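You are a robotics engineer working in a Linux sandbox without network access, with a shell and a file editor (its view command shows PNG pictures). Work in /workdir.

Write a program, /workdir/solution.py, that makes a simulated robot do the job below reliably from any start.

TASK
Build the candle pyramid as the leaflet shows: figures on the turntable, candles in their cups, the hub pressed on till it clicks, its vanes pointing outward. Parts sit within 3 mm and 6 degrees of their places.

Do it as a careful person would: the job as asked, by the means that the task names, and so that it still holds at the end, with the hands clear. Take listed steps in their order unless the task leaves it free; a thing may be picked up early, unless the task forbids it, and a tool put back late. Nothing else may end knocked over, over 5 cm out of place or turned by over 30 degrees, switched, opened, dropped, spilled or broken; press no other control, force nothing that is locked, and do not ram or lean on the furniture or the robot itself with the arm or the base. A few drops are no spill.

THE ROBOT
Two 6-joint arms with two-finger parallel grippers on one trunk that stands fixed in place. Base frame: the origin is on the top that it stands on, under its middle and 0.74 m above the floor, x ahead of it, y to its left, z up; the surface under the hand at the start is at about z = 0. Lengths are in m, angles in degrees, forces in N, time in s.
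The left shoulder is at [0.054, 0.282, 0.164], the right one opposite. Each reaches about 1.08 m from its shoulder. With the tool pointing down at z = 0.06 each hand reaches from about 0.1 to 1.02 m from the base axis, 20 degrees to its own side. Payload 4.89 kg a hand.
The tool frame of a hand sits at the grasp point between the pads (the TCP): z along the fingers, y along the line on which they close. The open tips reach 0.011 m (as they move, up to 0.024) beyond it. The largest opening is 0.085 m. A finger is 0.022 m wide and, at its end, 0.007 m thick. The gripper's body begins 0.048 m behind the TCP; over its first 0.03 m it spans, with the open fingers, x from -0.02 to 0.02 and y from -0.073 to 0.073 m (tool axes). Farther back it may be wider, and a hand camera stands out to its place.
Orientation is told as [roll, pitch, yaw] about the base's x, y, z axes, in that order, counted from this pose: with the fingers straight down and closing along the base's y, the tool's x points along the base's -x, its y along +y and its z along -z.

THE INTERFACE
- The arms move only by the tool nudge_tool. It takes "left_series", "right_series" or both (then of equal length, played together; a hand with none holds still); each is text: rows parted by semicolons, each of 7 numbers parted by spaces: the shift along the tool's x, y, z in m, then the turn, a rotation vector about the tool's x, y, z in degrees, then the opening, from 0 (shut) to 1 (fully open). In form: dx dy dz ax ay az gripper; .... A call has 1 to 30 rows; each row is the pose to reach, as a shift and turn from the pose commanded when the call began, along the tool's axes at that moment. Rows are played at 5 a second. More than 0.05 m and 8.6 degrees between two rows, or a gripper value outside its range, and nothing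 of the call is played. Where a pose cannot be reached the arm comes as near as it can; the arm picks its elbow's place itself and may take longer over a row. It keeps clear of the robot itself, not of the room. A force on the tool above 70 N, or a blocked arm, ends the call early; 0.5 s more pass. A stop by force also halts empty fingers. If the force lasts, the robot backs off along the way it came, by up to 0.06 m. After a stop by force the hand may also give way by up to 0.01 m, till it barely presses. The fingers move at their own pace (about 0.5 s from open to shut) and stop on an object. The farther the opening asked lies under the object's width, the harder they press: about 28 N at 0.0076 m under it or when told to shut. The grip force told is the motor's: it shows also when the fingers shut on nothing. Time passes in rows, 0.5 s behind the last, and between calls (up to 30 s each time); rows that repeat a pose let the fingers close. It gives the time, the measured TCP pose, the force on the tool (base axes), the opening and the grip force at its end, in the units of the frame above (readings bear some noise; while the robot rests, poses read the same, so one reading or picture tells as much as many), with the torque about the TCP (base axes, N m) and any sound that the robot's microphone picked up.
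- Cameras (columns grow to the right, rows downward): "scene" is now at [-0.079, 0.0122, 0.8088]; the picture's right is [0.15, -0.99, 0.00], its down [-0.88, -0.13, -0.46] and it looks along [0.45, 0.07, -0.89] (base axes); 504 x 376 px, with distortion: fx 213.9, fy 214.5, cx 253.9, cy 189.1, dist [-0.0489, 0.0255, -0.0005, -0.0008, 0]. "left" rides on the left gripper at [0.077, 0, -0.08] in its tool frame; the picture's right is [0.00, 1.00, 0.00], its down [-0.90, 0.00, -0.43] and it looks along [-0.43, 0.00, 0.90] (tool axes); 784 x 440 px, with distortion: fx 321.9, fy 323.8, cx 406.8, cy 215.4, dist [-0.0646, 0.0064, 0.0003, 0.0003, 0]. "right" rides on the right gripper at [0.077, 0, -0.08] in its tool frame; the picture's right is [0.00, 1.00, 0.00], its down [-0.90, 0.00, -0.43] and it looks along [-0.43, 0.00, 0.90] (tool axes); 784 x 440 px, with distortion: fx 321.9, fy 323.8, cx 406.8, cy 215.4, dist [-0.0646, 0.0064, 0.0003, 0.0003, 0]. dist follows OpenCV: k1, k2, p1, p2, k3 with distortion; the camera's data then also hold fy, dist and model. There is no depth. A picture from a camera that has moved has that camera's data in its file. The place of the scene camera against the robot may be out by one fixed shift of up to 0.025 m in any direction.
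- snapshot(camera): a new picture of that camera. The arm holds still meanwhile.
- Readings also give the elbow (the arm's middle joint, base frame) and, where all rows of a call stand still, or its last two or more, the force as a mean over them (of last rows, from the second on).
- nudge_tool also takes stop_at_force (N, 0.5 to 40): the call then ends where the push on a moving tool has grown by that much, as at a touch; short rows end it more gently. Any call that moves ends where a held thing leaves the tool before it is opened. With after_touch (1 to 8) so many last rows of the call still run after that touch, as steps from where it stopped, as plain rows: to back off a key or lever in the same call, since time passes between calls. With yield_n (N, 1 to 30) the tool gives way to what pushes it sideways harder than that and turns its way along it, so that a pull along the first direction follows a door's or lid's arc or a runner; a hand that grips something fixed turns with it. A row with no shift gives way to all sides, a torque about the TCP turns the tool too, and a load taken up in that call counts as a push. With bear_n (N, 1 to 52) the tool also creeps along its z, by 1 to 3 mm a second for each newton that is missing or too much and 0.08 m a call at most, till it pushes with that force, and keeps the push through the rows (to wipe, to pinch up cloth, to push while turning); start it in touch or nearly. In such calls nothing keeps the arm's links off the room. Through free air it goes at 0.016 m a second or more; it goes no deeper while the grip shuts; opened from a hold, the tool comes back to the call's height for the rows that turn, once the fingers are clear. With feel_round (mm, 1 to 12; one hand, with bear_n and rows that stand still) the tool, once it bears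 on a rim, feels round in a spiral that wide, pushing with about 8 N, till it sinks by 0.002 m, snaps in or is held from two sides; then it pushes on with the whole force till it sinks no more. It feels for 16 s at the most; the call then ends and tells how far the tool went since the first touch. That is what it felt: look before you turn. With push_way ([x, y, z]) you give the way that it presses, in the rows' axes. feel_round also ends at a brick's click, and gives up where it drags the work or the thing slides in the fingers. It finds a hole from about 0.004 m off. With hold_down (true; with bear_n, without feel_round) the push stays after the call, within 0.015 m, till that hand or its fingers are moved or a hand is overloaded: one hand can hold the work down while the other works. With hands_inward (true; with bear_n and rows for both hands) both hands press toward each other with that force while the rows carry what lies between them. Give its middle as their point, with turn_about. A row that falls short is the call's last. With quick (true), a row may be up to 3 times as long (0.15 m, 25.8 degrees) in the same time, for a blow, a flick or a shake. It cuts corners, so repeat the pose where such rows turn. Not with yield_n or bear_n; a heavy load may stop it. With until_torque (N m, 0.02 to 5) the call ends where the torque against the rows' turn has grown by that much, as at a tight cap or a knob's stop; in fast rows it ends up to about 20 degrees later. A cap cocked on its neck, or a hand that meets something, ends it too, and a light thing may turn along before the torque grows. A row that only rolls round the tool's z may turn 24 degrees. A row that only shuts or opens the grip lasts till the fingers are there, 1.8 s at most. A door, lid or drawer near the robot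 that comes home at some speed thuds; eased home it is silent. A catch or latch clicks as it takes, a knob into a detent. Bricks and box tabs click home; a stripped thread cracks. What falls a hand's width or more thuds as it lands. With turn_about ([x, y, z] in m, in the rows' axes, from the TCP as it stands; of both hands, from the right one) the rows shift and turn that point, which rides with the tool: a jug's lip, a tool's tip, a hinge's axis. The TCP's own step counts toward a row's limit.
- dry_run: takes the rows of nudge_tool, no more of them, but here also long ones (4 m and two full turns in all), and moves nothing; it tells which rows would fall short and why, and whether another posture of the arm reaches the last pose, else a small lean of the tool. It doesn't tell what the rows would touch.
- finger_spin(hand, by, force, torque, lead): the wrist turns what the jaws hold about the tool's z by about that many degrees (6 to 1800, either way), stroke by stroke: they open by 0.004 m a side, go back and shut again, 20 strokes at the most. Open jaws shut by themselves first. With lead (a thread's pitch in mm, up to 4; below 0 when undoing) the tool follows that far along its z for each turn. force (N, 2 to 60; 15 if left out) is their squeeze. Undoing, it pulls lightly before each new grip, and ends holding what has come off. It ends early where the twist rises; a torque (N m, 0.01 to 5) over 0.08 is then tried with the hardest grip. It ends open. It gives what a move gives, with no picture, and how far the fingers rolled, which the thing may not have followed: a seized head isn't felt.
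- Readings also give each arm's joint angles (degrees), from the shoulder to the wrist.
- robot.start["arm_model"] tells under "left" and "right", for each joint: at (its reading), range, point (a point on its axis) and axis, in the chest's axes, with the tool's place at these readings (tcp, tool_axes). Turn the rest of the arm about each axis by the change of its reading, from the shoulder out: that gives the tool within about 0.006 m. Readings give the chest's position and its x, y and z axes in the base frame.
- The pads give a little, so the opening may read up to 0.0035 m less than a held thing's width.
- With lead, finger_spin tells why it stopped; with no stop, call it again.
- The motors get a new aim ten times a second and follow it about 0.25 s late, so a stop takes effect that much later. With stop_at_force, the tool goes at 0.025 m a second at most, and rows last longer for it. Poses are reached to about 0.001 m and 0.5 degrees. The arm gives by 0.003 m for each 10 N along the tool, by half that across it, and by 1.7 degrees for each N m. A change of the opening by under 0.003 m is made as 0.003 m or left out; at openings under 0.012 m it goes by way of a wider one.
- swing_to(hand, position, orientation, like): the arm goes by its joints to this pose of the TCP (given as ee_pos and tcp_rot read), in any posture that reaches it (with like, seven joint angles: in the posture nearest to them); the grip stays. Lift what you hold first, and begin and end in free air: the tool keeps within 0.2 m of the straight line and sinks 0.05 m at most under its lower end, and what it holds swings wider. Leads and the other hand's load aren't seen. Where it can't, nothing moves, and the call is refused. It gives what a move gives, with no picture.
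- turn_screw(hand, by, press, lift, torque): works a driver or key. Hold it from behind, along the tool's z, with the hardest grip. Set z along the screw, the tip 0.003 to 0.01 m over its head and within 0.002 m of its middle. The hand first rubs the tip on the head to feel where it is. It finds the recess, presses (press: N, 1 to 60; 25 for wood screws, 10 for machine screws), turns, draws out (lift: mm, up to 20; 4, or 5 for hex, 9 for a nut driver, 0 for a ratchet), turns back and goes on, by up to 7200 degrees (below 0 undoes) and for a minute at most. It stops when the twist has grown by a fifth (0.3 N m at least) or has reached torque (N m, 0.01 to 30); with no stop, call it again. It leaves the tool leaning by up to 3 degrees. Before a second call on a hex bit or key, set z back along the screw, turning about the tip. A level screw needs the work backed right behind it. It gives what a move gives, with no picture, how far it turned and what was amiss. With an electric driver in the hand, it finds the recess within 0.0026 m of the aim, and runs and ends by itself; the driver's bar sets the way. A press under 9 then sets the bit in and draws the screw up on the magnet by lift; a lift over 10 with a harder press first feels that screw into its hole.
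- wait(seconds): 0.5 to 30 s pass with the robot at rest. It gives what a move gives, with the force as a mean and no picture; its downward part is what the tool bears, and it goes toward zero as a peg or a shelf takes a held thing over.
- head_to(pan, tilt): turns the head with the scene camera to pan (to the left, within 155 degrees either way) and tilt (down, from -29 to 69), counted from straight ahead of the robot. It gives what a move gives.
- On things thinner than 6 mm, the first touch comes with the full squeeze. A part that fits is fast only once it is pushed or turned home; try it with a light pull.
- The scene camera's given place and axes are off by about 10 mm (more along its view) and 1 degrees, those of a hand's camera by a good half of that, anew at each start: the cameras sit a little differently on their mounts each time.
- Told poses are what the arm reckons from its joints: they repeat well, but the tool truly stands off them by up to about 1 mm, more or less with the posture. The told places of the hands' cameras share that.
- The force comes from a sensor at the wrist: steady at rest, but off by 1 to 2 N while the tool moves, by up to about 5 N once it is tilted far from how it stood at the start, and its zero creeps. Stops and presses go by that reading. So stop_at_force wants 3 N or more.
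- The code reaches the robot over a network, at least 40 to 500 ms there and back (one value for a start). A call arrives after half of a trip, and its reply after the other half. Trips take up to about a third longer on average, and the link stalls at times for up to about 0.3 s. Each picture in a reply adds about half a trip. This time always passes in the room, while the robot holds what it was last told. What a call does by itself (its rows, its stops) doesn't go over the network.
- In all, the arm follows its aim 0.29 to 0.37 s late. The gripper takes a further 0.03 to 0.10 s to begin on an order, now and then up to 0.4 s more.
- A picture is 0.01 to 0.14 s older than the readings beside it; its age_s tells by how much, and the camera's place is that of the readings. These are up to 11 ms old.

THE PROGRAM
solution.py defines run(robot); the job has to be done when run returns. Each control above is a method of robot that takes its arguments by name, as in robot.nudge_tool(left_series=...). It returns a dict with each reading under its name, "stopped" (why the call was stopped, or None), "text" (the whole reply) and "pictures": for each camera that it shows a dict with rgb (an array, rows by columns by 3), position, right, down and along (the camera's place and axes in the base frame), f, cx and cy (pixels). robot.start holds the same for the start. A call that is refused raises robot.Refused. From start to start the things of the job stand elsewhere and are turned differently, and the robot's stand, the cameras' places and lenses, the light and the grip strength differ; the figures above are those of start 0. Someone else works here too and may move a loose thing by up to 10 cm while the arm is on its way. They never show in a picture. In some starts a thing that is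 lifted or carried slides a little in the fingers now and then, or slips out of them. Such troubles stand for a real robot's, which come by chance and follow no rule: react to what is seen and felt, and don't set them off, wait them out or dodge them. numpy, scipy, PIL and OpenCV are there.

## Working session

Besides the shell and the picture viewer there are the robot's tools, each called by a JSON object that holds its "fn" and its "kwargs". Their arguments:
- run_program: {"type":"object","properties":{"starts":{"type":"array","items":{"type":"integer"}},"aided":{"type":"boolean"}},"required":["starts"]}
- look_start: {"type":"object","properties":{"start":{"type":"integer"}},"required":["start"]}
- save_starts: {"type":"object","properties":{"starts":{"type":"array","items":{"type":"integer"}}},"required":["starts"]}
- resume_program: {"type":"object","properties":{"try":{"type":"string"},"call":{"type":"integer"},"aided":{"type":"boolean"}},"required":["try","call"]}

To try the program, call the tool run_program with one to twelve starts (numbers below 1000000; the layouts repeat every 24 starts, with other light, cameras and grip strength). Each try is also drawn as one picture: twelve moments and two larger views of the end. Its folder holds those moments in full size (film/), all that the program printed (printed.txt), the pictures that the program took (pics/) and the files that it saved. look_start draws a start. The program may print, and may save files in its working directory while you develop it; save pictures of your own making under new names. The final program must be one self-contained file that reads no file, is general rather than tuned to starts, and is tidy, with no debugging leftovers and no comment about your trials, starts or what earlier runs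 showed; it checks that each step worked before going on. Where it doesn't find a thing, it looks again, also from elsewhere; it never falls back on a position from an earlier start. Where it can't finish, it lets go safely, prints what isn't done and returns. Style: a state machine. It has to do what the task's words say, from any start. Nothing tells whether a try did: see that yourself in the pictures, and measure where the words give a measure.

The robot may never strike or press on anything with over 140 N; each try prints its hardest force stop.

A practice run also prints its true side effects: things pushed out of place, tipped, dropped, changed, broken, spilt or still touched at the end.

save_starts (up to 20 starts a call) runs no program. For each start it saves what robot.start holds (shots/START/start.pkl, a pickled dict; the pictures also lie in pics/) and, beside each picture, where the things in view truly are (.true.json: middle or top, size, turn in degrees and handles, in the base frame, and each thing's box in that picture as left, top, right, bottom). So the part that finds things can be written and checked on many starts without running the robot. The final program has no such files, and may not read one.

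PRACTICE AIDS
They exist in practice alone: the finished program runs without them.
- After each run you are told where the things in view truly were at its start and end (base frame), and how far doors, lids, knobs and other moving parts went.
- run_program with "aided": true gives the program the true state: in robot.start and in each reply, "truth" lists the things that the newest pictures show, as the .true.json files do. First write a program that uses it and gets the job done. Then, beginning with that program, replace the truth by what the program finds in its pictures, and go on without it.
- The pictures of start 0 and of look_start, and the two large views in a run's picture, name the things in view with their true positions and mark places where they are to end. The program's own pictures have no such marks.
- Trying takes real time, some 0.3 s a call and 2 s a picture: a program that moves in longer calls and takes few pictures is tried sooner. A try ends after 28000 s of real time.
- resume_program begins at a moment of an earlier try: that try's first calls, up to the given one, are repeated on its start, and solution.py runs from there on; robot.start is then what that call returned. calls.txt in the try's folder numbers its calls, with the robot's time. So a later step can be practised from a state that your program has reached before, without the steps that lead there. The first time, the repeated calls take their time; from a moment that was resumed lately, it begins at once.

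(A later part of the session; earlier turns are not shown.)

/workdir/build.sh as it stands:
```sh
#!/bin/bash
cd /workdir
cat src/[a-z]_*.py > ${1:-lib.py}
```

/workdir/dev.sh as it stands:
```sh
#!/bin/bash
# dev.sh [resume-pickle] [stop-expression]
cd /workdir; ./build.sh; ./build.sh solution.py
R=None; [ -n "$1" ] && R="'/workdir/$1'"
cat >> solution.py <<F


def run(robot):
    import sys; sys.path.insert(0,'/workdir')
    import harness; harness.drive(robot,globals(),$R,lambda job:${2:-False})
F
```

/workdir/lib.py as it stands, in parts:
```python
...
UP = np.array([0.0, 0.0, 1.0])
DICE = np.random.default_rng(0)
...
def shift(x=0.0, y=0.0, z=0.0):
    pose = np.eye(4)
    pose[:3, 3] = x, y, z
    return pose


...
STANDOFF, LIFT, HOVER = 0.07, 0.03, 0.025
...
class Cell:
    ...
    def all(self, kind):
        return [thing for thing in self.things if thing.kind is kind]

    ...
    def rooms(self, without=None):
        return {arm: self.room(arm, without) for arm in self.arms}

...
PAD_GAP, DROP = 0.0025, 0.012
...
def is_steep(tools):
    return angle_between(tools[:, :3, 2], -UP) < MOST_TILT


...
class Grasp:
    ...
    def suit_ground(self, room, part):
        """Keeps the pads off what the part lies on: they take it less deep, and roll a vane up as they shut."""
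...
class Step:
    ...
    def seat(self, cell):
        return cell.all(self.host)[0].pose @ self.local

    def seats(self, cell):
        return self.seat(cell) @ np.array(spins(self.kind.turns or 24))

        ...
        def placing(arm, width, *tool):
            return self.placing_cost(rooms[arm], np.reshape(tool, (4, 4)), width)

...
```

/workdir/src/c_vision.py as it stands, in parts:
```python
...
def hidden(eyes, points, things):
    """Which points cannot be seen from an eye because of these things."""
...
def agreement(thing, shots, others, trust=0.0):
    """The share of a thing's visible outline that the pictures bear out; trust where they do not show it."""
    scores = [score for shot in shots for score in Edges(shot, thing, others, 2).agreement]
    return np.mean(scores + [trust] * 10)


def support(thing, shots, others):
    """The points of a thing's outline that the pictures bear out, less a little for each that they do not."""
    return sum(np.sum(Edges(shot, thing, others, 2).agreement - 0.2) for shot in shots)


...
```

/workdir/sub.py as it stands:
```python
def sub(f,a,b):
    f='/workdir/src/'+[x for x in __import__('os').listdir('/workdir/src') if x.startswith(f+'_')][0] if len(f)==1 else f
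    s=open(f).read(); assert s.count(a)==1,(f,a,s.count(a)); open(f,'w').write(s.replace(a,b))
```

View /workdir/v/m.png

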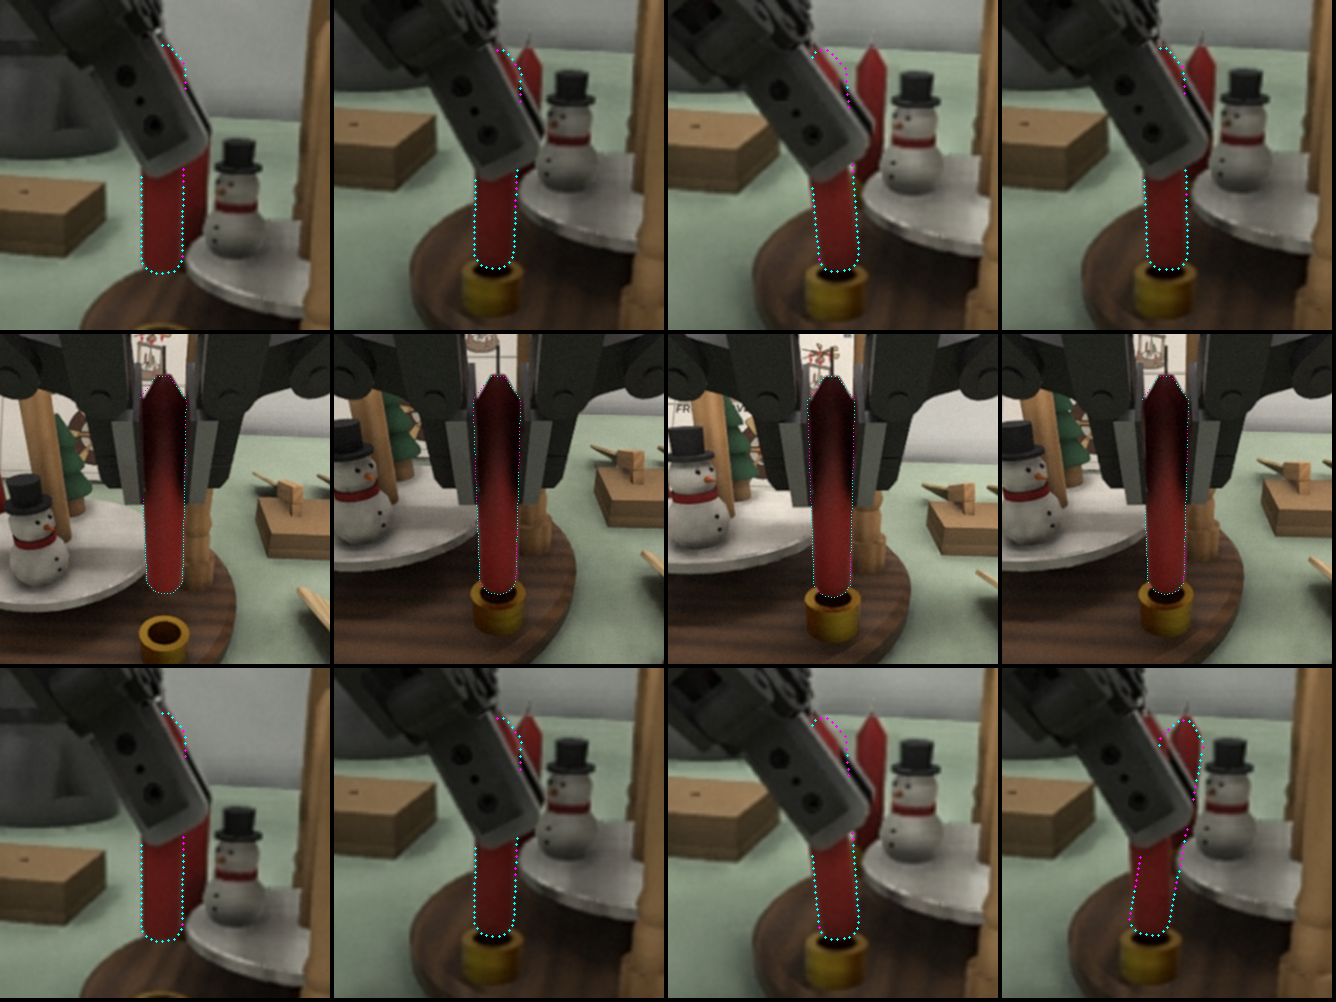

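```bash
cd /workdir && export OMP_NUM_THREADS=1 && python - <<'E'
from sub import sub
sub('c','''    best = 1.05 * support(thing, shots, others)
''','''    best, share = 1.05 * support(thing, shots, others), agreement(thing, shots, others)
''')
sub('c','''        if (score := support(trial, shots, others)) > best:''','''        if (score := support(trial, shots, others)) > best and agreement(trial, shots, others) > share:''')
sub('g','''        target = seat[:3, 3] + 0.02 * UP
''','''        doubles = [thing for thing in self.all(part.kind) if thing is not part]
        target = seat[:3, 3] + 0.02 * UP
''')
sub('g','''            across = abs(''','''            seen *= 1.02 - hidden(eye, 2 * (marks[0] - HOVER * UP) - eye, doubles).mean()
            across = abs(''')
sub('g','''sees a part and its seat from the side."""''','''sees a part and its seat from the side, with no like part behind."""''')
sub('h','''                if is_steep(seats @ grasp.tool).any() and grasp.suit_ground(rooms[arm], part):
                    ends = np.round(seats @ grasp.tool, 6)[is_steep(seats @ grasp.tool)]
                    grasp.cost += min(placing(arm, grasp.width, *end.flat) for end in ends) + whim * DICE.random()
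''','''                ends = seats[is_steep(seats @ grasp.tool)]
                if len(ends) and grasp.suit_ground(rooms[arm], part):
                    costs = [placing(arm, grasp.width, *np.round(end @ grasp.tool, 6).flat) for end in ends]
                    grasp.end = ends[np.argmin(costs)]
                    grasp.cost += min(costs) + whim * DICE.random()
''')
sub('h','''                    grasp.stopover = stopover
''','''                    grasp.stopover = shift(z=-DROP) @ grasp.end
''')
sub('h','self.opening = self.stopover = None','self.opening = self.end = self.stopover = None')
sub('h','''before and after the pads shut.
''','''before and after the pads shut. end is the
    pose that it brings the part to, and stopover where it lays the part down, if not on its seat.
''')
E
./build.sh; cat st.sh; bash st.sh 2>&1 | tail -25 | cut -c1-200
```

```text
export OMP_NUM_THREADS=1
(timeout 560 python slide_test.py 1 028_start73 028_start76 028_start77 028_start82 > v/o1.txt 2>&1 &
timeout 560 python slide_test.py 2 028_start72 028_start75 028_start80 028_start81 > v/o2.txt 2>&1; wait); cat v/o1.txt v/o2.txt
JUMP 028_start76 168 ('fir', 'INSERT') [1.  1.5] 0.65 0.66
JUMP 028_start76 351 ('candle', 'LINE_UP') [14.6  1.3] 0.39 0.67
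JUMP 028_start82 68 ('turntable', 'LINE_UP') [4.6 0.2] 0.62 0.86
JUMP 028_start82 76 ('turntable', 'INSERT') [4.6 0.2] 0.62 0.86
{'turntable': '12/12', 'snowman': '12/12', 'fir': '12/12', 'post': '12/12', 'crossbar': '12/12', 'candle': '24/24', 'hub': '12/12', 'vane': '24/24'} 0.647960929635
JUMP 028_start75 292 ('candle', 'INSERT') [1.5 3.2] 0.6 0.63
JUMP 028_start81 364 ('candle', 'INSERT') [ 4.7 14.4] 0.58 0.59
{'turntable': '12/12', 'snowman': '12/12', 'fir': '12/12', 'post': '12/12', 'crossbar': '12/12', 'candle': '24/24', 'hub': '12/12', 'vane': '24/24'} 0.661989532695
```

```bash
cd /workdir && export OMP_NUM_THREADS=1 && mkdir -p vw && cp v/world*.pkl vw/ && ls runs | grep '^029' | xargs -P 2 -n 1 python inv.py; cp vw/world*.pkl v/; echo "dict(turntable=.15,snowman=.2,fir=.2,post=.1,crossbar=.2,candle=.1,hub=.4,vane=.3)" > drop.txt; ./dev.sh
```

```text
029_start84 22s 289 MB leafle 0.80|turnta 0.91|hub 0.96|candle 0.90|post 0.87|vane 0.79|crossb 0.86|fir 0.87|snowma 0.71|block 0.05
029_start83 34s 287 MB leafle 0.89|turnta 0.91|hub 0.95|candle 0.86|post 0.75|vane 0.79|crossb 0.87|fir 0.88|snowma 0.73|block 0.92
029_start85 32s 288 MB leafle 0.87|turnta 0.86|hub 0.92|candle 0.88|post 0.77|vane 0.86|crossb 0.96|fir 0.90|snowma 0.77|block 0.94
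029_start86 24s 283 MB leafle 0.85|turnta 0.90|hub 0.96|candle 0.90|post 0.83|vane 0.79|crossb 0.96|fir 0.86|snowma 0.72|block 0.92
029_start87 22s 287 MB leafle 0.74|turnta 0.88|hub 0.94|candle 0.89|post 0.87|vane 0.81|crossb 0.85|fir 0.80|snowma 0.73|block 0.10
029_start88 35s 283 MB leafle 0.81|turnta 0.83|hub 0.86|candle 0.79|post 0.76|vane 0.76|crossb 0.91|fir 0.71|snowma 0.62|block 0.80
029_start89 23s 287 MB leafle 0.83|turnta 0.82|hub 0.95|candle 0.88|post 0.85|vane 0.84|crossb 0.94|fir 0.85|snowma 0.72|block 0.94
029_start90 22s 286 MB leafle 0.87|turnta 0.87|hub 0.96|candle 0.90|post 0.84|vane 0.81|crossb 0.97|fir 0.86|snowma 0.74|block 0.95
029_start91 22s 280 MB leafle 0.84|turnta 0.89|hub 0.97|candle 0.86|post 0.84|vane 0.80|crossb 0.95|fir 0.88|snowma 0.73|block 0.95
029_start93 22s 286 MB leafle 0.86|turnta 0.86|hub 0.97|candle 0.91|post 0.82|vane 0.81|crossb 0.93|fir 0.86|snowma 0.72|block 0.96
```

{"fn": "run_program", "kwargs": {"starts": [94,95,96,97,98,99,100,101,102,103], "aided": true}}

```text
start 94: the program ran to its end; ended at 986 s after 323 calls; force stops 0; side effects: none; picture: runs/030_start94/film.png
truly, at the start (base frame, m): pyramid base middle [0.379, 0.008, 0.017], turned 179.0 degrees; turntable middle [0.141, 0.054, 0.108], turned -70.0 degrees; turned fir middle [0.258, 0.288, 0.028], turned -68.0 degrees; snowman middle [0.25, 0.378, 0.023], turned -140.0 degrees; turned post middle [0.359, 0.372, 0.093], turned -80.0 degrees; turned post middle [0.366, 0.327, 0.093], turned -80.0 degrees; small candle middle [0.374, 0.282, 0.044], turned -80.0 degrees; small candle middle [0.382, 0.236, 0.044], turned -80.0 degrees; small candle middle [0.389, 0.191, 0.044], turned -80.0 degrees; small candle middle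 [0.397, 0.146, 0.044], turned -80.0 degrees; crossbar middle [0.538, -0.417, 0.006], turned 101.0 degrees; fan vane middle [0.228, -0.132, 0.018], turned 5.0 degrees; fan vane middle [0.233, -0.194, 0.018], turned 5.0 degrees; fan vane middle [0.239, -0.256, 0.018], turned 5.0 degrees; fan vane middle [0.441, -0.205, 0.018], turned -18.0 degrees; fan vane middle [0.422, -0.264, 0.018], turned -18.0 degrees
truly, at the end (base frame, m): pyramid base middle [0.379, 0.008, 0.017], turned 179.0 degrees; turntable middle [0.379, 0.005, 0.116], turned 179.0 degrees; turned fir middle [0.365, 0.115, 0.011], turned 22.0 degrees; snowman middle [0.379, -0.026, 0.065], turned 164.0 degrees; turned post middle [0.359, 0.372, 0.093], turned -80.0 degrees; turned post middle [0.366, 0.327, 0.093], turned -80.0 degrees; small candle middle [0.374, 0.282, 0.044], turned -80.0 degrees; small candle middle [0.382, 0.236, 0.044], turned -80.0 degrees; small candle middle [0.389, 0.191, 0.044], turned -80.0 degrees; small candle middle [0.397, 0.146, 0.044], turned -80.0 degrees; crossbar middle [0.538, -0.417, 0.006], turned 101.0 degrees; fan vane middle [0.228, -0.132, 0.018], turned 5.0 degrees; fan vane middle [0.233, -0.194, 0.018], turned 5.0 degrees; fan vane middle [0.239, -0.256, 0.018], turned 5.0 degrees; fan vane middle [0.441, -0.205, 0.018], turned -18.0 degrees; fan vane middle [0.422, -0.264, 0.018], turned -18.0 degrees
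CARRY: the left arm was held up: forced drop
The fir has slipped out.
APPROACH: there is no way to take the fir
APPROACH: there is no way to take the fir
APPROACH: there is no way to take the fir
APPROACH: there is no way to take the fir
APPROACH: there is no way to take the fir
APPROACH: there is no way to take the fir
APPROACH: there is no way to take the fir
APPROACH: there is no way to take the fir
APPROACH: there is no way to take the fir
APPROACH: there is no way to take the fir
APPROACH: there is no way to take the fir
Not in place: fir, post, post, crossbar, candle, candle, candle, candle, hub, vane, vane, vane, vane, vane, vane.
done 2 calls 323 real 6459 cpu 1891

start 95: the program ran to its end; ended at 1447 s after 560 calls; force stops 0; side effects: cp hub on the floor; picture: runs/030_start95/film.png
truly, at the start (base frame, m): pyramid base middle [0.275, 0.085, 0.017], turned -88.0 degrees; turntable middle [0.033, 0.151, 0.1], turned 162.0 degrees; turned fir middle [0.199, 0.358, 0.028], turned 157.0 degrees; snowman middle [0.253, 0.454, 0.023], turned 52.0 degrees; turned post middle [0.334, 0.455, 0.093], turned -83.0 degrees; turned post middle [0.34, 0.41, 0.093], turned -83.0 degrees; small candle middle [0.346, 0.364, 0.044], turned -83.0 degrees; small candle middle [0.351, 0.318, 0.044], turned -83.0 degrees; small candle middle [0.357, 0.273, 0.044], turned -83.0 degrees; small candle middle [0.363, 0.227, 0.044], turned -83.0 degrees; crossbar middle [0.356, -0.339, 0.006], turned -158.0 degrees; fan vane middle [0.244, -0.057, 0.018], turned 1.0 degrees; fan vane middle [0.245, -0.119, 0.018], turned 1.0 degrees; fan vane middle [0.246, -0.181, 0.018], turned 1.0 degrees; fan vane middle [0.396, -0.109, 0.018], turned 36.0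 degrees; fan vane middle [0.433, -0.159, 0.018], turned 36.0 degrees
truly, at the end (base frame, m): pyramid base middle [0.275, 0.085, 0.017], turned -87.0 degrees; turntable middle [0.276, 0.084, 0.116], turned -87.0 degrees; turned fir middle [0.309, 0.086, 0.071], turned -157.0 degrees; snowman middle [0.243, 0.083, 0.066], turned 147.0 degrees; turned post middle [0.272, 0.156, 0.101], turned 165.0 degrees; turned post middle [0.279, 0.013, 0.101], turned -145.0 degrees; small candle middle [0.333, 0.032, 0.052], turned 31.0 degrees; small candle middle [0.218, 0.137, 0.052], turned 2.0 degrees; small candle middle [0.328, 0.142, 0.052], turned 175.0 degrees; small candle middle [0.223, 0.027, 0.052], turned -32.0 degrees; crossbar middle [0.276, 0.085, 0.176], turned -87.0 degrees; fan vane middle [0.244, -0.057, 0.018], turned 1.0 degrees; fan vane middle [0.245, -0.119, 0.018], turned 1.0 degrees; fan vane middle [0.246, -0.181, 0.018], turned 1.0 degrees; fan vane middle [0.403, -0.087, 0.011], turned -14.0 degrees; fan vane middle [0.438, -0.158, 0.017], turned 24.0 degrees
CARRY: the right arm was held up: forced drop
The crossbar has slipped out.
CARRY: the right arm was held up: forced drop
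The hub has slipped out.
Not in place: hub, vane, vane, vane, vane, vane, vane.
done 10 calls 560 real 2038 cpu 331

start 96: the program ran to its end; ended at 2314 s after 880 calls; force stops 0; side effects: none; picture: runs/030_start96/film.png
truly, at the start (base frame, m): pyramid base middle [0.281, 0.045, 0.017], turned 9.0 degrees; turntable middle [0.26, 0.225, 0.108], turned -90.0 degrees; snowman middle [0.237, 0.323, 0.023], turned -175.0 degrees; turned post middle [0.391, 0.431, 0.093], turned -74.0 degrees; turned post middle [0.403, 0.387, 0.093], turned -74.0 degrees; small candle middle [0.415, 0.343, 0.044], turned -74.0 degrees; small candle middle [0.428, 0.298, 0.044], turned -74.0 degrees; small candle middle [0.44, 0.254, 0.044], turned -74.0 degrees; small candle middle [0.452, 0.21, 0.044], turned -74.0 degrees; crossbar middle [0.353, -0.367, 0.006], turned -53.0 degrees; fan vane middle [0.256, -0.165, 0.018], turned -28.0 degrees; fan vane middle [0.228, -0.22, 0.018], turned -28.0 degrees; fan vane middle [0.199, -0.275, 0.018], turned -28.0 degrees; fan vane middle [0.542, -0.095, 0.018], turned -22.0 degrees; fan vane middle [0.519, -0.153, 0.018], turned -22.0 degrees; fan vane middle [0.496, -0.21, 0.018], turned -21.0 degrees
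truly, at the end (base frame, m): pyramid base middle [0.281, 0.044, 0.017], turned 10.0 degrees; turntable middle [0.281, 0.044, 0.116], turned -171.0 degrees; turned fir middle [0.275, 0.077, 0.071], turned -71.0 degrees; snowman middle [0.286, 0.012, 0.066], turned 163.0 degrees; turned post middle [0.352, 0.056, 0.101], turned -48.0 degrees; turned post middle [0.21, 0.032, 0.101], turned -92.0 degrees; small candle middle [0.345, -0.001, 0.052], turned 96.0 degrees; small candle middle [0.236, -0.019, 0.052], turned -12.0 degrees; small candle middle [0.217, 0.09, 0.052], turned 143.0 degrees; small candle middle [0.326, 0.108, 0.052], turned 88.0 degrees; crossbar middle [0.281, 0.044, 0.176], turned 10.0 degrees; fan vane middle [0.304, 0.107, 0.228], turned 70.0 degrees; fan vane middle [0.309, -0.105, 0.009], turned -48.0 degrees; fan vane middle [0.299, -0.09, 0.01], turned -171.0 degrees; fan vane middle [0.347, 0.056, 0.228], turned 9.0 degrees; fan vane middle [0.428, -0.067, 0.022], turned -61.0 degrees
CARRY: the right arm was held up: forced drop
The vane has slipped out.
CARRY: the right arm was held up: forced drop
The vane has slipped out.
GRIP: the vane is not where it was
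CARRY: the right arm was held up: forced drop
The vane has slipped out.
APPROACH: there is no way to take the vane
APPROACH: there is no way to take the vane
APPROACH: there is no way to take the vane
APPROACH: there is no way to take the vane
APPROACH: there is no way to take the vane
APPROACH: there is no way to take the vane
APPROACH: there is no way to take the vane
APPROACH: there is no way to take the vane
APPROACH: there is no way to take the vane
APPROACH: there is no way to take the vane
APPROACH: there is no way to take the vane
Not in place: vane, vane, vane.
done 14 calls 880 real 5384 cpu 1139

start 97: the program ran to its end; ended at 983 s after 329 calls; force stops 0; side effects: none; picture: runs/030_start97/film.png
truly, at the start (base frame, m): pyramid base middle [0.332, -0.075, 0.017], turned 88.0 degrees; turntable middle [0.209, 0.253, 0.1], turned -124.0 degrees; turned fir middle [0.488, 0.358, 0.028], turned -98.0 degrees; snowman middle [0.371, 0.422, 0.023], turned -89.0 degrees; turned post middle [0.405, 0.315, 0.093], turned -88.0 degrees; turned post middle [0.407, 0.269, 0.093], turned -88.0 degrees; small candle middle [0.409, 0.223, 0.044], turned -88.0 degrees; small candle middle [0.411, 0.177, 0.044], turned -88.0 degrees; small candle middle [0.413, 0.131, 0.044], turned -88.0 degrees; small candle middle [0.414, 0.085, 0.044], turned -88.0 degrees; crossbar middle [0.427, -0.472, 0.006], turned -169.0 degrees; fan vane middle [0.278, -0.265, 0.018], turned -15.0 degrees; fan vane middle [0.263, -0.325, 0.018], turned -15.0 degrees; fan vane middle [0.247, -0.385, 0.018], turned -15.0 degrees; fan vane middle [0.443, -0.228, 0.018], turned 2.0 degrees; fan vane middle [0.446, -0.29, 0.018], turned 2.0 degrees
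truly, at the end (base frame, m): pyramid base middle [0.332, -0.075, 0.017], turned 88.0 degrees; turntable middle [0.335, -0.075, 0.116], turned -92.0 degrees; turned fir middle [0.459, 0.144, 0.011], turned -73.0 degrees; snowman middle [0.366, -0.076, 0.065], turned 9.0 degrees; turned post middle [0.405, 0.315, 0.093], turned -88.0 degrees; turned post middle [0.407, 0.269, 0.093], turned -88.0 degrees; small candle middle [0.409, 0.223, 0.044], turned -88.0 degrees; small candle middle [0.41, 0.177, 0.044], turned -88.0 degrees; small candle middle [0.412, 0.131, 0.044], turned -88.0 degrees; small candle middle [0.414, 0.085, 0.044], turned -88.0 degrees; crossbar middle [0.427, -0.472, 0.006], turned -169.0 degrees; fan vane middle [0.278, -0.265, 0.018], turned -15.0 degrees; fan vane middle [0.263, -0.325, 0.018], turned -15.0 degrees; fan vane middle [0.247, -0.385, 0.018], turned -15.0 degrees; fan vane middle [0.443, -0.228, 0.018], turned 2.0 degrees; fan vane middle [0.446, -0.29, 0.018], turned 2.0 degrees
CARRY: the left arm was held up: forced drop
The fir has slipped out.
APPROACH: there is no way to take the fir
APPROACH: there is no way to take the fir
APPROACH: there is no way to take the fir
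APPROACH: there is no way to take the fir
APPROACH: there is no way to take the fir
APPROACH: there is no way to take the fir
APPROACH: there is no way to take the fir
APPROACH: there is no way to take the fir
APPROACH: there is no way to take the fir
APPROACH: there is no way to take the fir
APPROACH: there is no way to take the fir
Not in place: fir, post, post, crossbar, candle, candle, candle, candle, hub, vane, vane, vane, vane, vane, vane.
done 2 calls 329 real 6477 cpu 1934

start 98: the program ran to its end; ended at 2235 s after 854 calls; force stops 0; side effects: none; picture: runs/030_start98/film.png
truly, at the start (base frame, m): pyramid base middle [0.372, 0.018, 0.017], turned -90.0 degrees; turntable middle [0.053, 0.127, 0.093], turned -106.0 degrees; turned fir middle [0.579, 0.401, 0.028], turned 117.0 degrees; snowman middle [0.234, 0.344, 0.023], turned 82.0 degrees; turned post middle [0.379, 0.454, 0.093], turned -86.0 degrees; turned post middle [0.382, 0.408, 0.093], turned -86.0 degrees; small candle middle [0.385, 0.362, 0.044], turned -86.0 degrees; small candle middle [0.389, 0.316, 0.044], turned -86.0 degrees; small candle middle [0.392, 0.27, 0.044], turned -86.0 degrees; small candle middle [0.395, 0.224, 0.044], turned -86.0 degrees; crossbar middle [0.436, -0.387, 0.006], turned 38.0 degrees; fan vane middle [0.182, -0.079, 0.018], turned 7.0 degrees; fan vane middle [0.19, -0.141, 0.018], turned 7.0 degrees; fan vane middle [0.198, -0.202, 0.018], turned 7.0 degrees; fan vane middle [0.462, -0.144, 0.018], turned -1.0 degrees; fan vane middle [0.461, -0.206, 0.018], turned -1.0 degrees
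truly, at the end (base frame, m): pyramid base middle [0.371, 0.017, 0.017], turned -90.0 degrees; turntable middle [0.371, 0.017, 0.116], turned -89.0 degrees; turned fir middle [0.404, 0.018, 0.071], turned -17.0 degrees; snowman middle [0.339, 0.017, 0.066], turned -11.0 degrees; turned post middle [0.372, -0.054, 0.101], turned -163.0 degrees; turned post middle [0.371, 0.089, 0.101], turned -173.0 degrees; small candle middle [0.426, 0.073, 0.052], turned -166.0 degrees; small candle middle [0.317, -0.038, 0.052], turned -20.0 degrees; small candle middle [0.427, -0.038, 0.052], turned 104.0 degrees; small candle middle [0.316, 0.072, 0.052], turned -110.0 degrees; crossbar middle [0.371, 0.018, 0.176], turned 90.0 degrees; fan vane middle [0.314, 0.05, 0.229], turned 151.0 degrees; fan vane middle [0.429, 0.052, 0.228], turned 31.0 degrees; fan vane middle [0.295, -0.086, 0.009], turned -73.0 degrees; fan vane middle [0.315, -0.017, 0.229], turned -149.0 degrees; fan vane middle [0.484, -0.081, 0.006], turned -65.0 degrees
CARRY: the left arm was held up: forced drop
The candle has slipped out.
CARRY: the right arm was held up: forced drop
The vane has slipped out.
CARRY: the right arm was held up: forced drop
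The vane has slipped out.
APPROACH: there is no way to take the vane
APPROACH: there is no way to take the vane
APPROACH: there is no way to take the vane
APPROACH: there is no way to take the vane
APPROACH: there is no way to take the vane
APPROACH: there is no way to take the vane
APPROACH: there is no way to take the vane
APPROACH: there is no way to take the vane
APPROACH: there is no way to take the vane
APPROACH: there is no way to take the vane
APPROACH: there is no way to take the vane
Not in place: vane, vane.
done 15 calls 854 real 4769 cpu 963

start 99: the program ran to its end; ended at 799 s after 188 calls; force stops 0; side effects: none; picture: runs/030_start99/film.png
truly, at the start (base frame, m): pyramid base middle [0.283, -0.072, 0.017], turned -85.0 degrees; turntable middle [0.17, 0.122, 0.108], turned -94.0 degrees; turned fir middle [0.258, 0.262, 0.028], turned -136.0 degrees; snowman middle [0.358, 0.402, 0.023], turned -41.0 degrees; turned post middle [0.378, 0.307, 0.093], turned -79.0 degrees; turned post middle [0.387, 0.262, 0.093], turned -79.0 degrees; small candle middle [0.396, 0.217, 0.044], turned -79.0 degrees; small candle middle [0.405, 0.172, 0.044], turned -79.0 degrees; small candle middle [0.414, 0.127, 0.044], turned -79.0 degrees; small candle middle [0.423, 0.082, 0.044], turned -79.0 degrees; crossbar middle [0.351, -0.571, 0.006], turned 155.0 degrees; fan vane middle [0.279, -0.251, 0.018], turned -20.0 degrees; fan vane middle [0.258, -0.309, 0.018], turned -20.0 degrees; fan vane middle [0.237, -0.368, 0.018], turned -20.0 degrees; fan vane middle [0.526, -0.219, 0.018], turned 7.0 degrees; fan vane middle [0.534, -0.281, 0.018], turned 7.0 degrees
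truly, at the end (base frame, m): pyramid base middle [0.283, -0.072, 0.017], turned -85.0 degrees; turntable middle [0.283, -0.072, 0.116], turned 95.0 degrees; turned fir middle [0.258, 0.262, 0.028], turned -136.0 degrees; snowman middle [0.26, 0.115, 0.011], turned -23.0 degrees; turned post middle [0.378, 0.307, 0.093], turned -79.0 degrees; turned post middle [0.387, 0.262, 0.093], turned -79.0 degrees; small candle middle [0.396, 0.217, 0.044], turned -79.0 degrees; small candle middle [0.405, 0.172, 0.044], turned -79.0 degrees; small candle middle [0.414, 0.127, 0.044], turned -79.0 degrees; small candle middle [0.423, 0.082, 0.044], turned -79.0 degrees; crossbar middle [0.351, -0.571, 0.006], turned 155.0 degrees; fan vane middle [0.279, -0.251, 0.018], turned -20.0 degrees; fan vane middle [0.258, -0.309, 0.018], turned -20.0 degrees; fan vane middle [0.237, -0.368, 0.018], turned -20.0 degrees; fan vane middle [0.526, -0.219, 0.018], turned 7.0 degrees; fan vane middle [0.534, -0.281, 0.018], turned 7.0 degrees
CARRY: the right arm was held up: forced drop
The snowman has slipped out.
Not in place: snowman, fir, post, post, crossbar, candle, candle, candle, candle, hub, vane, vane, vane, vane, vane, vane.
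done 1 calls 188 real 1841 cpu 427

start 100: the program ran to its end; ended at 2614 s after 985 calls; force stops 0; side effects: none; picture: runs/030_start100/film.png
truly, at the start (base frame, m): pyramid base middle [0.305, -0.067, 0.017], turned -83.0 degrees; turntable middle [0.105, 0.2, 0.093], turned -89.0 degrees; turned fir middle [0.187, 0.074, 0.028], turned -74.0 degrees; snowman middle [0.129, 0.028, 0.023], turned 176.0 degrees; turned post middle [0.296, 0.338, 0.093], turned -82.0 degrees; turned post middle [0.303, 0.293, 0.093], turned -82.0 degrees; small candle middle [0.309, 0.247, 0.044], turned -82.0 degrees; small candle middle [0.316, 0.202, 0.044], turned -82.0 degrees; small candle middle [0.322, 0.156, 0.044], turned -82.0 degrees; small candle middle [0.329, 0.11, 0.044], turned -82.0 degrees; crossbar middle [0.376, -0.502, 0.006], turned -62.0 degrees; fan vane middle [0.121, -0.184, 0.018], turned 18.0 degrees; fan vane middle [0.14, -0.243, 0.018], turned 18.0 degrees; fan vane middle [0.16, -0.302, 0.018], turned 18.0 degrees; fan vane middle [0.42, -0.25, 0.018], turned -1.0 degrees; fan vane middle [0.42, -0.312, 0.018], turned -1.0 degrees
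truly, at the end (base frame, m): pyramid base middle [0.306, -0.067, 0.017], turned -82.0 degrees; turntable middle [0.306, -0.067, 0.116], turned 97.0 degrees; turned fir middle [0.274, -0.071, 0.071], turned -149.0 degrees; snowman middle [0.339, -0.063, 0.065], turned 160.0 degrees; turned post middle [0.297, 0.005, 0.101], turned 27.0 degrees; turned post middle [0.315, -0.138, 0.101], turned 72.0 degrees; small candle middle [0.244, -0.019, 0.052], turned 60.0 degrees; small candle middle [0.354, -0.004, 0.052], turned -111.0 degrees; small candle middle [0.259, -0.129, 0.052], turned -13.0 degrees; small candle middle [0.368, -0.114, 0.052], turned 165.0 degrees; crossbar middle [0.306, -0.066, 0.176], turned -82.0 degrees; fan vane middle [0.368, -0.093, 0.228], turned -23.0 degrees; fan vane middle [0.253, -0.107, 0.229], turned -143.0 degrees; fan vane middle [0.159, -0.302, 0.018], turned 18.0 degrees; fan vane middle [0.315, -0.133, 0.229], turned -83.0 degrees; fan vane middle [0.299, -0.001, 0.229], turned 97.0 degrees
GRIP: the hub is not where it was
CARRY: the right arm was held up: forced drop
The hub has slipped out.
APPROACH: there is no way to take the vane
APPROACH: there is no way to take the vane
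APPROACH: there is no way to take the vane
APPROACH: there is no way to take the vane
APPROACH: there is no way to take the vane
APPROACH: there is no way to take the vane
APPROACH: there is no way to take the vane
APPROACH: there is no way to take the vane
APPROACH: there is no way to take the vane
APPROACH: there is no way to take the vane
APPROACH: there is no way to take the vane
APPROACH: there is no way to take the vane
Not in place: vane.
done 16 calls 985 real 6473 cpu 1440

start 101: the program ran to its end; ended at 3684 s after 1165 calls; force stops 0; side effects: none; picture: runs/030_start101/film.png
truly, at the start (base frame, m): pyramid base middle [0.224, -0.083, 0.017], turned -92.0 degrees; turntable middle [0.238, 0.229, 0.1], turned 124.0 degrees; turned fir middle [0.319, 0.402, 0.028], turned -33.0 degrees; snowman middle [0.22, 0.363, 0.023], turned -62.0 degrees; turned post middle [0.397, 0.226, 0.093], turned -85.0 degrees; turned post middle [0.401, 0.18, 0.093], turned -85.0 degrees; small candle middle [0.405, 0.134, 0.044], turned -85.0 degrees; small candle middle [0.409, 0.088, 0.044], turned -85.0 degrees; small candle middle [0.413, 0.043, 0.044], turned -85.0 degrees; small candle middle [0.417, -0.003, 0.044], turned -85.0 degrees; crossbar middle [0.452, -0.505, 0.006], turned 94.0 degrees; fan vane middle [0.29, -0.222, 0.018], turned 0.0 degrees; fan vane middle [0.29, -0.284, 0.018], turned 0.0 degrees; fan vane middle [0.29, -0.347, 0.018], turned 0.0 degrees; fan vane middle [0.51, -0.201, 0.018], turned -14.0 degrees; fan vane middle [0.496, -0.261, 0.018], turned -14.0 degrees
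truly, at the end (base frame, m): pyramid base middle [0.224, -0.083, 0.017], turned -92.0 degrees; turntable middle [0.224, -0.083, 0.116], turned 88.0 degrees; turned fir middle [0.257, -0.084, 0.071], turned 13.0 degrees; snowman middle [0.192, -0.082, 0.066], turned 152.0 degrees; turned post middle [0.222, -0.155, 0.101], turned -91.0 degrees; turned post middle [0.227, -0.011, 0.101], turned 40.0 degrees; small candle middle [0.282, -0.03, 0.052], turned 141.0 degrees; small candle middle [0.277, -0.14, 0.052], turned 107.0 degrees; small candle middle [0.167, -0.137, 0.052], turned 178.0 degrees; small candle middle [0.172, -0.025, 0.052], turned -146.0 degrees; crossbar middle [0.224, -0.083, 0.176], turned 88.0 degrees; fan vane middle [0.168, -0.047, 0.229], turned 148.0 degrees; fan vane middle [0.131, -0.126, 0.024], turned 4.0 degrees; fan vane middle [0.166, -0.114, 0.229], turned -152.0 degrees; fan vane middle [0.281, -0.118, 0.228], turned -32.0 degrees; fan vane middle [0.422, -0.13, 0.009], turned 86.0 degrees
CARRY: the right arm was held up: forced drop
The hub has slipped out.
GRIP: the vane is not where it was
CARRY: the right arm was held up: forced drop
The vane has slipped out.
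CARRY: the right arm was held up: forced drop
The vane has slipped out.
GRIP: the vane is not where it was
APPROACH: there is no way to take the vane
APPROACH: there is no way to take the vane
APPROACH: there is no way to take the vane
APPROACH: there is no way to take the vane
APPROACH: there is no way to take the vane
APPROACH: there is no way to take the vane
APPROACH: there is no way to take the vane
APPROACH: there is no way to take the vane
APPROACH: there is no way to take the vane
APPROACH: there is no way to take the vane
Not in place: vane, vane.
done 15 calls 1165 real 6558 cpu 1362

start 102: the program ran to its end; ended at 1720 s after 579 calls; force stops 0; side effects: none; picture: runs/030_start102/film.png
truly, at the start (base frame, m): pyramid base middle [0.317, -0.064, 0.017], turned -91.0 degrees; turntable middle [0.197, 0.248, 0.1], turned 81.0 degrees; turned fir middle [0.206, 0.388, 0.028], turned 46.0 degrees; snowman middle [0.318, 0.225, 0.023], turned 56.0 degrees; turned post middle [0.433, 0.323, 0.093], turned -95.0 degrees; turned post middle [0.428, 0.277, 0.093], turned -95.0 degrees; small candle middle [0.424, 0.231, 0.044], turned -95.0 degrees; small candle middle [0.42, 0.186, 0.044], turned -95.0 degrees; small candle middle [0.416, 0.14, 0.044], turned -95.0 degrees; small candle middle [0.412, 0.094, 0.044], turned -95.0 degrees; crossbar middle [0.406, -0.491, 0.006], turned 93.0 degrees; fan vane middle [0.285, -0.264, 0.018], turned -20.0 degrees; fan vane middle [0.264, -0.323, 0.018], turned -19.0 degrees; fan vane middle [0.244, -0.381, 0.018], turned -19.0 degrees; fan vane middle [0.523, -0.224, 0.018], turned -17.0 degrees; fan vane middle [0.505, -0.283, 0.018], turned -17.0 degrees
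truly, at the end (base frame, m): pyramid base middle [0.317, -0.064, 0.017], turned -91.0 degrees; turntable middle [0.318, -0.064, 0.116], turned 88.0 degrees; turned fir middle [0.285, -0.063, 0.071], turned -82.0 degrees; snowman middle [0.35, -0.064, 0.065], turned 173.0 degrees; turned post middle [0.319, 0.008, 0.101], turned 40.0 degrees; turned post middle [0.316, -0.136, 0.101], turned 124.0 degrees; small candle middle [0.373, -0.01, 0.052], turned 104.0 degrees; small candle middle [0.33, -0.023, 0.05], turned -54.0 degrees; small candle middle [0.263, -0.008, 0.052], turned -42.0 degrees; small candle middle [0.261, -0.118, 0.052], turned -78.0 degrees; crossbar middle [0.317, -0.064, 0.176], turned 89.0 degrees; fan vane middle [0.285, -0.264, 0.018], turned -20.0 degrees; fan vane middle [0.264, -0.323, 0.018], turned -19.0 degrees; fan vane middle [0.244, -0.381, 0.018], turned -19.0 degrees; fan vane middle [0.523, -0.224, 0.018], turned -17.0 degrees; fan vane middle [0.505, -0.283, 0.018], turned -17.0 degrees
CARRY: the left arm was held up: forced drop
The candle has slipped out.
APPROACH: there is no way to take the candle
APPROACH: there is no way to take the candle
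APPROACH: there is no way to take the candle
APPROACH: there is no way to take the candle
APPROACH: there is no way to take the candle
APPROACH: there is no way to take the candle
APPROACH: there is no way to take the candle
APPROACH: there is no way to take the candle
APPROACH: there is no way to take the candle
APPROACH: there is no way to take the candle
APPROACH: there is no way to take the candle
APPROACH: there is no way to take the candle
Not in place: candle, hub, vane, vane, vane, vane, vane, vane.
done 9 calls 579 real 10727 cpu 5651

start 103: the program ran to its end; ended at 2813 s after 1053 calls; force stops 0; side effects: none; picture: runs/030_start103/film.png
truly, at the start (base frame, m): pyramid base middle [0.341, 0.04, 0.017], turned 176.0 degrees; turntable middle [0.157, 0.297, 0.093], turned 104.0 degrees; turned fir middle [0.348, 0.334, 0.028], turned 100.0 degrees; snowman middle [0.269, 0.459, 0.023], turned 112.0 degrees; turned post middle [0.416, 0.44, 0.093], turned -88.0 degrees; turned post middle [0.417, 0.394, 0.093], turned -88.0 degrees; small candle middle [0.419, 0.348, 0.044], turned -88.0 degrees; small candle middle [0.42, 0.302, 0.044], turned -88.0 degrees; small candle middle [0.422, 0.256, 0.044], turned -88.0 degrees; small candle middle [0.423, 0.21, 0.044], turned -88.0 degrees; crossbar middle [0.33, -0.393, 0.006], turned -154.0 degrees; fan vane middle [0.297, -0.136, 0.018], turned -1.0 degrees; fan vane middle [0.297, -0.198, 0.018], turned -1.0 degrees; fan vane middle [0.297, -0.26, 0.018], turned 0.0 degrees; fan vane middle [0.545, -0.056, 0.018], turned 0.0 degrees; fan vane middle [0.545, -0.118, 0.018], turned 0.0 degrees
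truly, at the end (base frame, m): pyramid base middle [0.341, 0.04, 0.017], turned 176.0 degrees; turntable middle [0.34, 0.041, 0.116], turned 176.0 degrees; turned fir middle [0.338, 0.008, 0.071], turned 78.0 degrees; snowman middle [0.343, 0.073, 0.065], turned -135.0 degrees; turned post middle [0.269, 0.045, 0.101], turned -170.0 degrees; turned post middle [0.412, 0.036, 0.101], turned -105.0 degrees; small candle middle [0.392, -0.018, 0.052], turned 71.0 degrees; small candle middle [0.399, 0.092, 0.052], turned -164.0 degrees; small candle middle [0.289, 0.099, 0.052], turned 166.0 degrees; small candle middle [0.283, -0.011, 0.052], turned -86.0 degrees; crossbar middle [0.341, 0.041, 0.176], turned -4.0 degrees; fan vane middle [0.311, 0.101, 0.228], turned 116.0 degrees; fan vane middle [0.303, -0.014, 0.228], turned -124.0 degrees; fan vane middle [0.274, 0.046, 0.228], turned 176.0 degrees; fan vane middle [0.475, 0.006, 0.01], turned 26.0 degrees; fan vane middle [0.369, -0.019, 0.229], turned -64.0 degrees
CARRY: the left arm was held up: forced drop
The candle has slipped out.
CARRY: the right arm was held up: forced drop
The hub has slipped out.
GRIP: the hub does not come away
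APPROACH: the right arm was held up: stopped in row 17 (right hand): the arm was blocked; the commanded pose is now the measured one
APPROACH: the right arm was held up: stopped in row 17 (right hand): the arm was blocked (forearm on something outside); the commanded pose is now the measured one
CARRY: the right arm was held up: forced drop
The vane has slipped out.
APPROACH: there is no way to take the vane
APPROACH: there is no way to take the vane
APPROACH: there is no way to take the vane
APPROACH: there is no way to take the vane
APPROACH: there is no way to take the vane
APPROACH: there is no way to take the vane
APPROACH: there is no way to take the vane
APPROACH: there is no way to take the vane
APPROACH: there is no way to take the vane
APPROACH: there is no way to take the vane
APPROACH: there is no way to take the vane
APPROACH: there is no way to take the vane
Not in place: vane.
done 16 calls 1053 real 6501 cpu 1385
```

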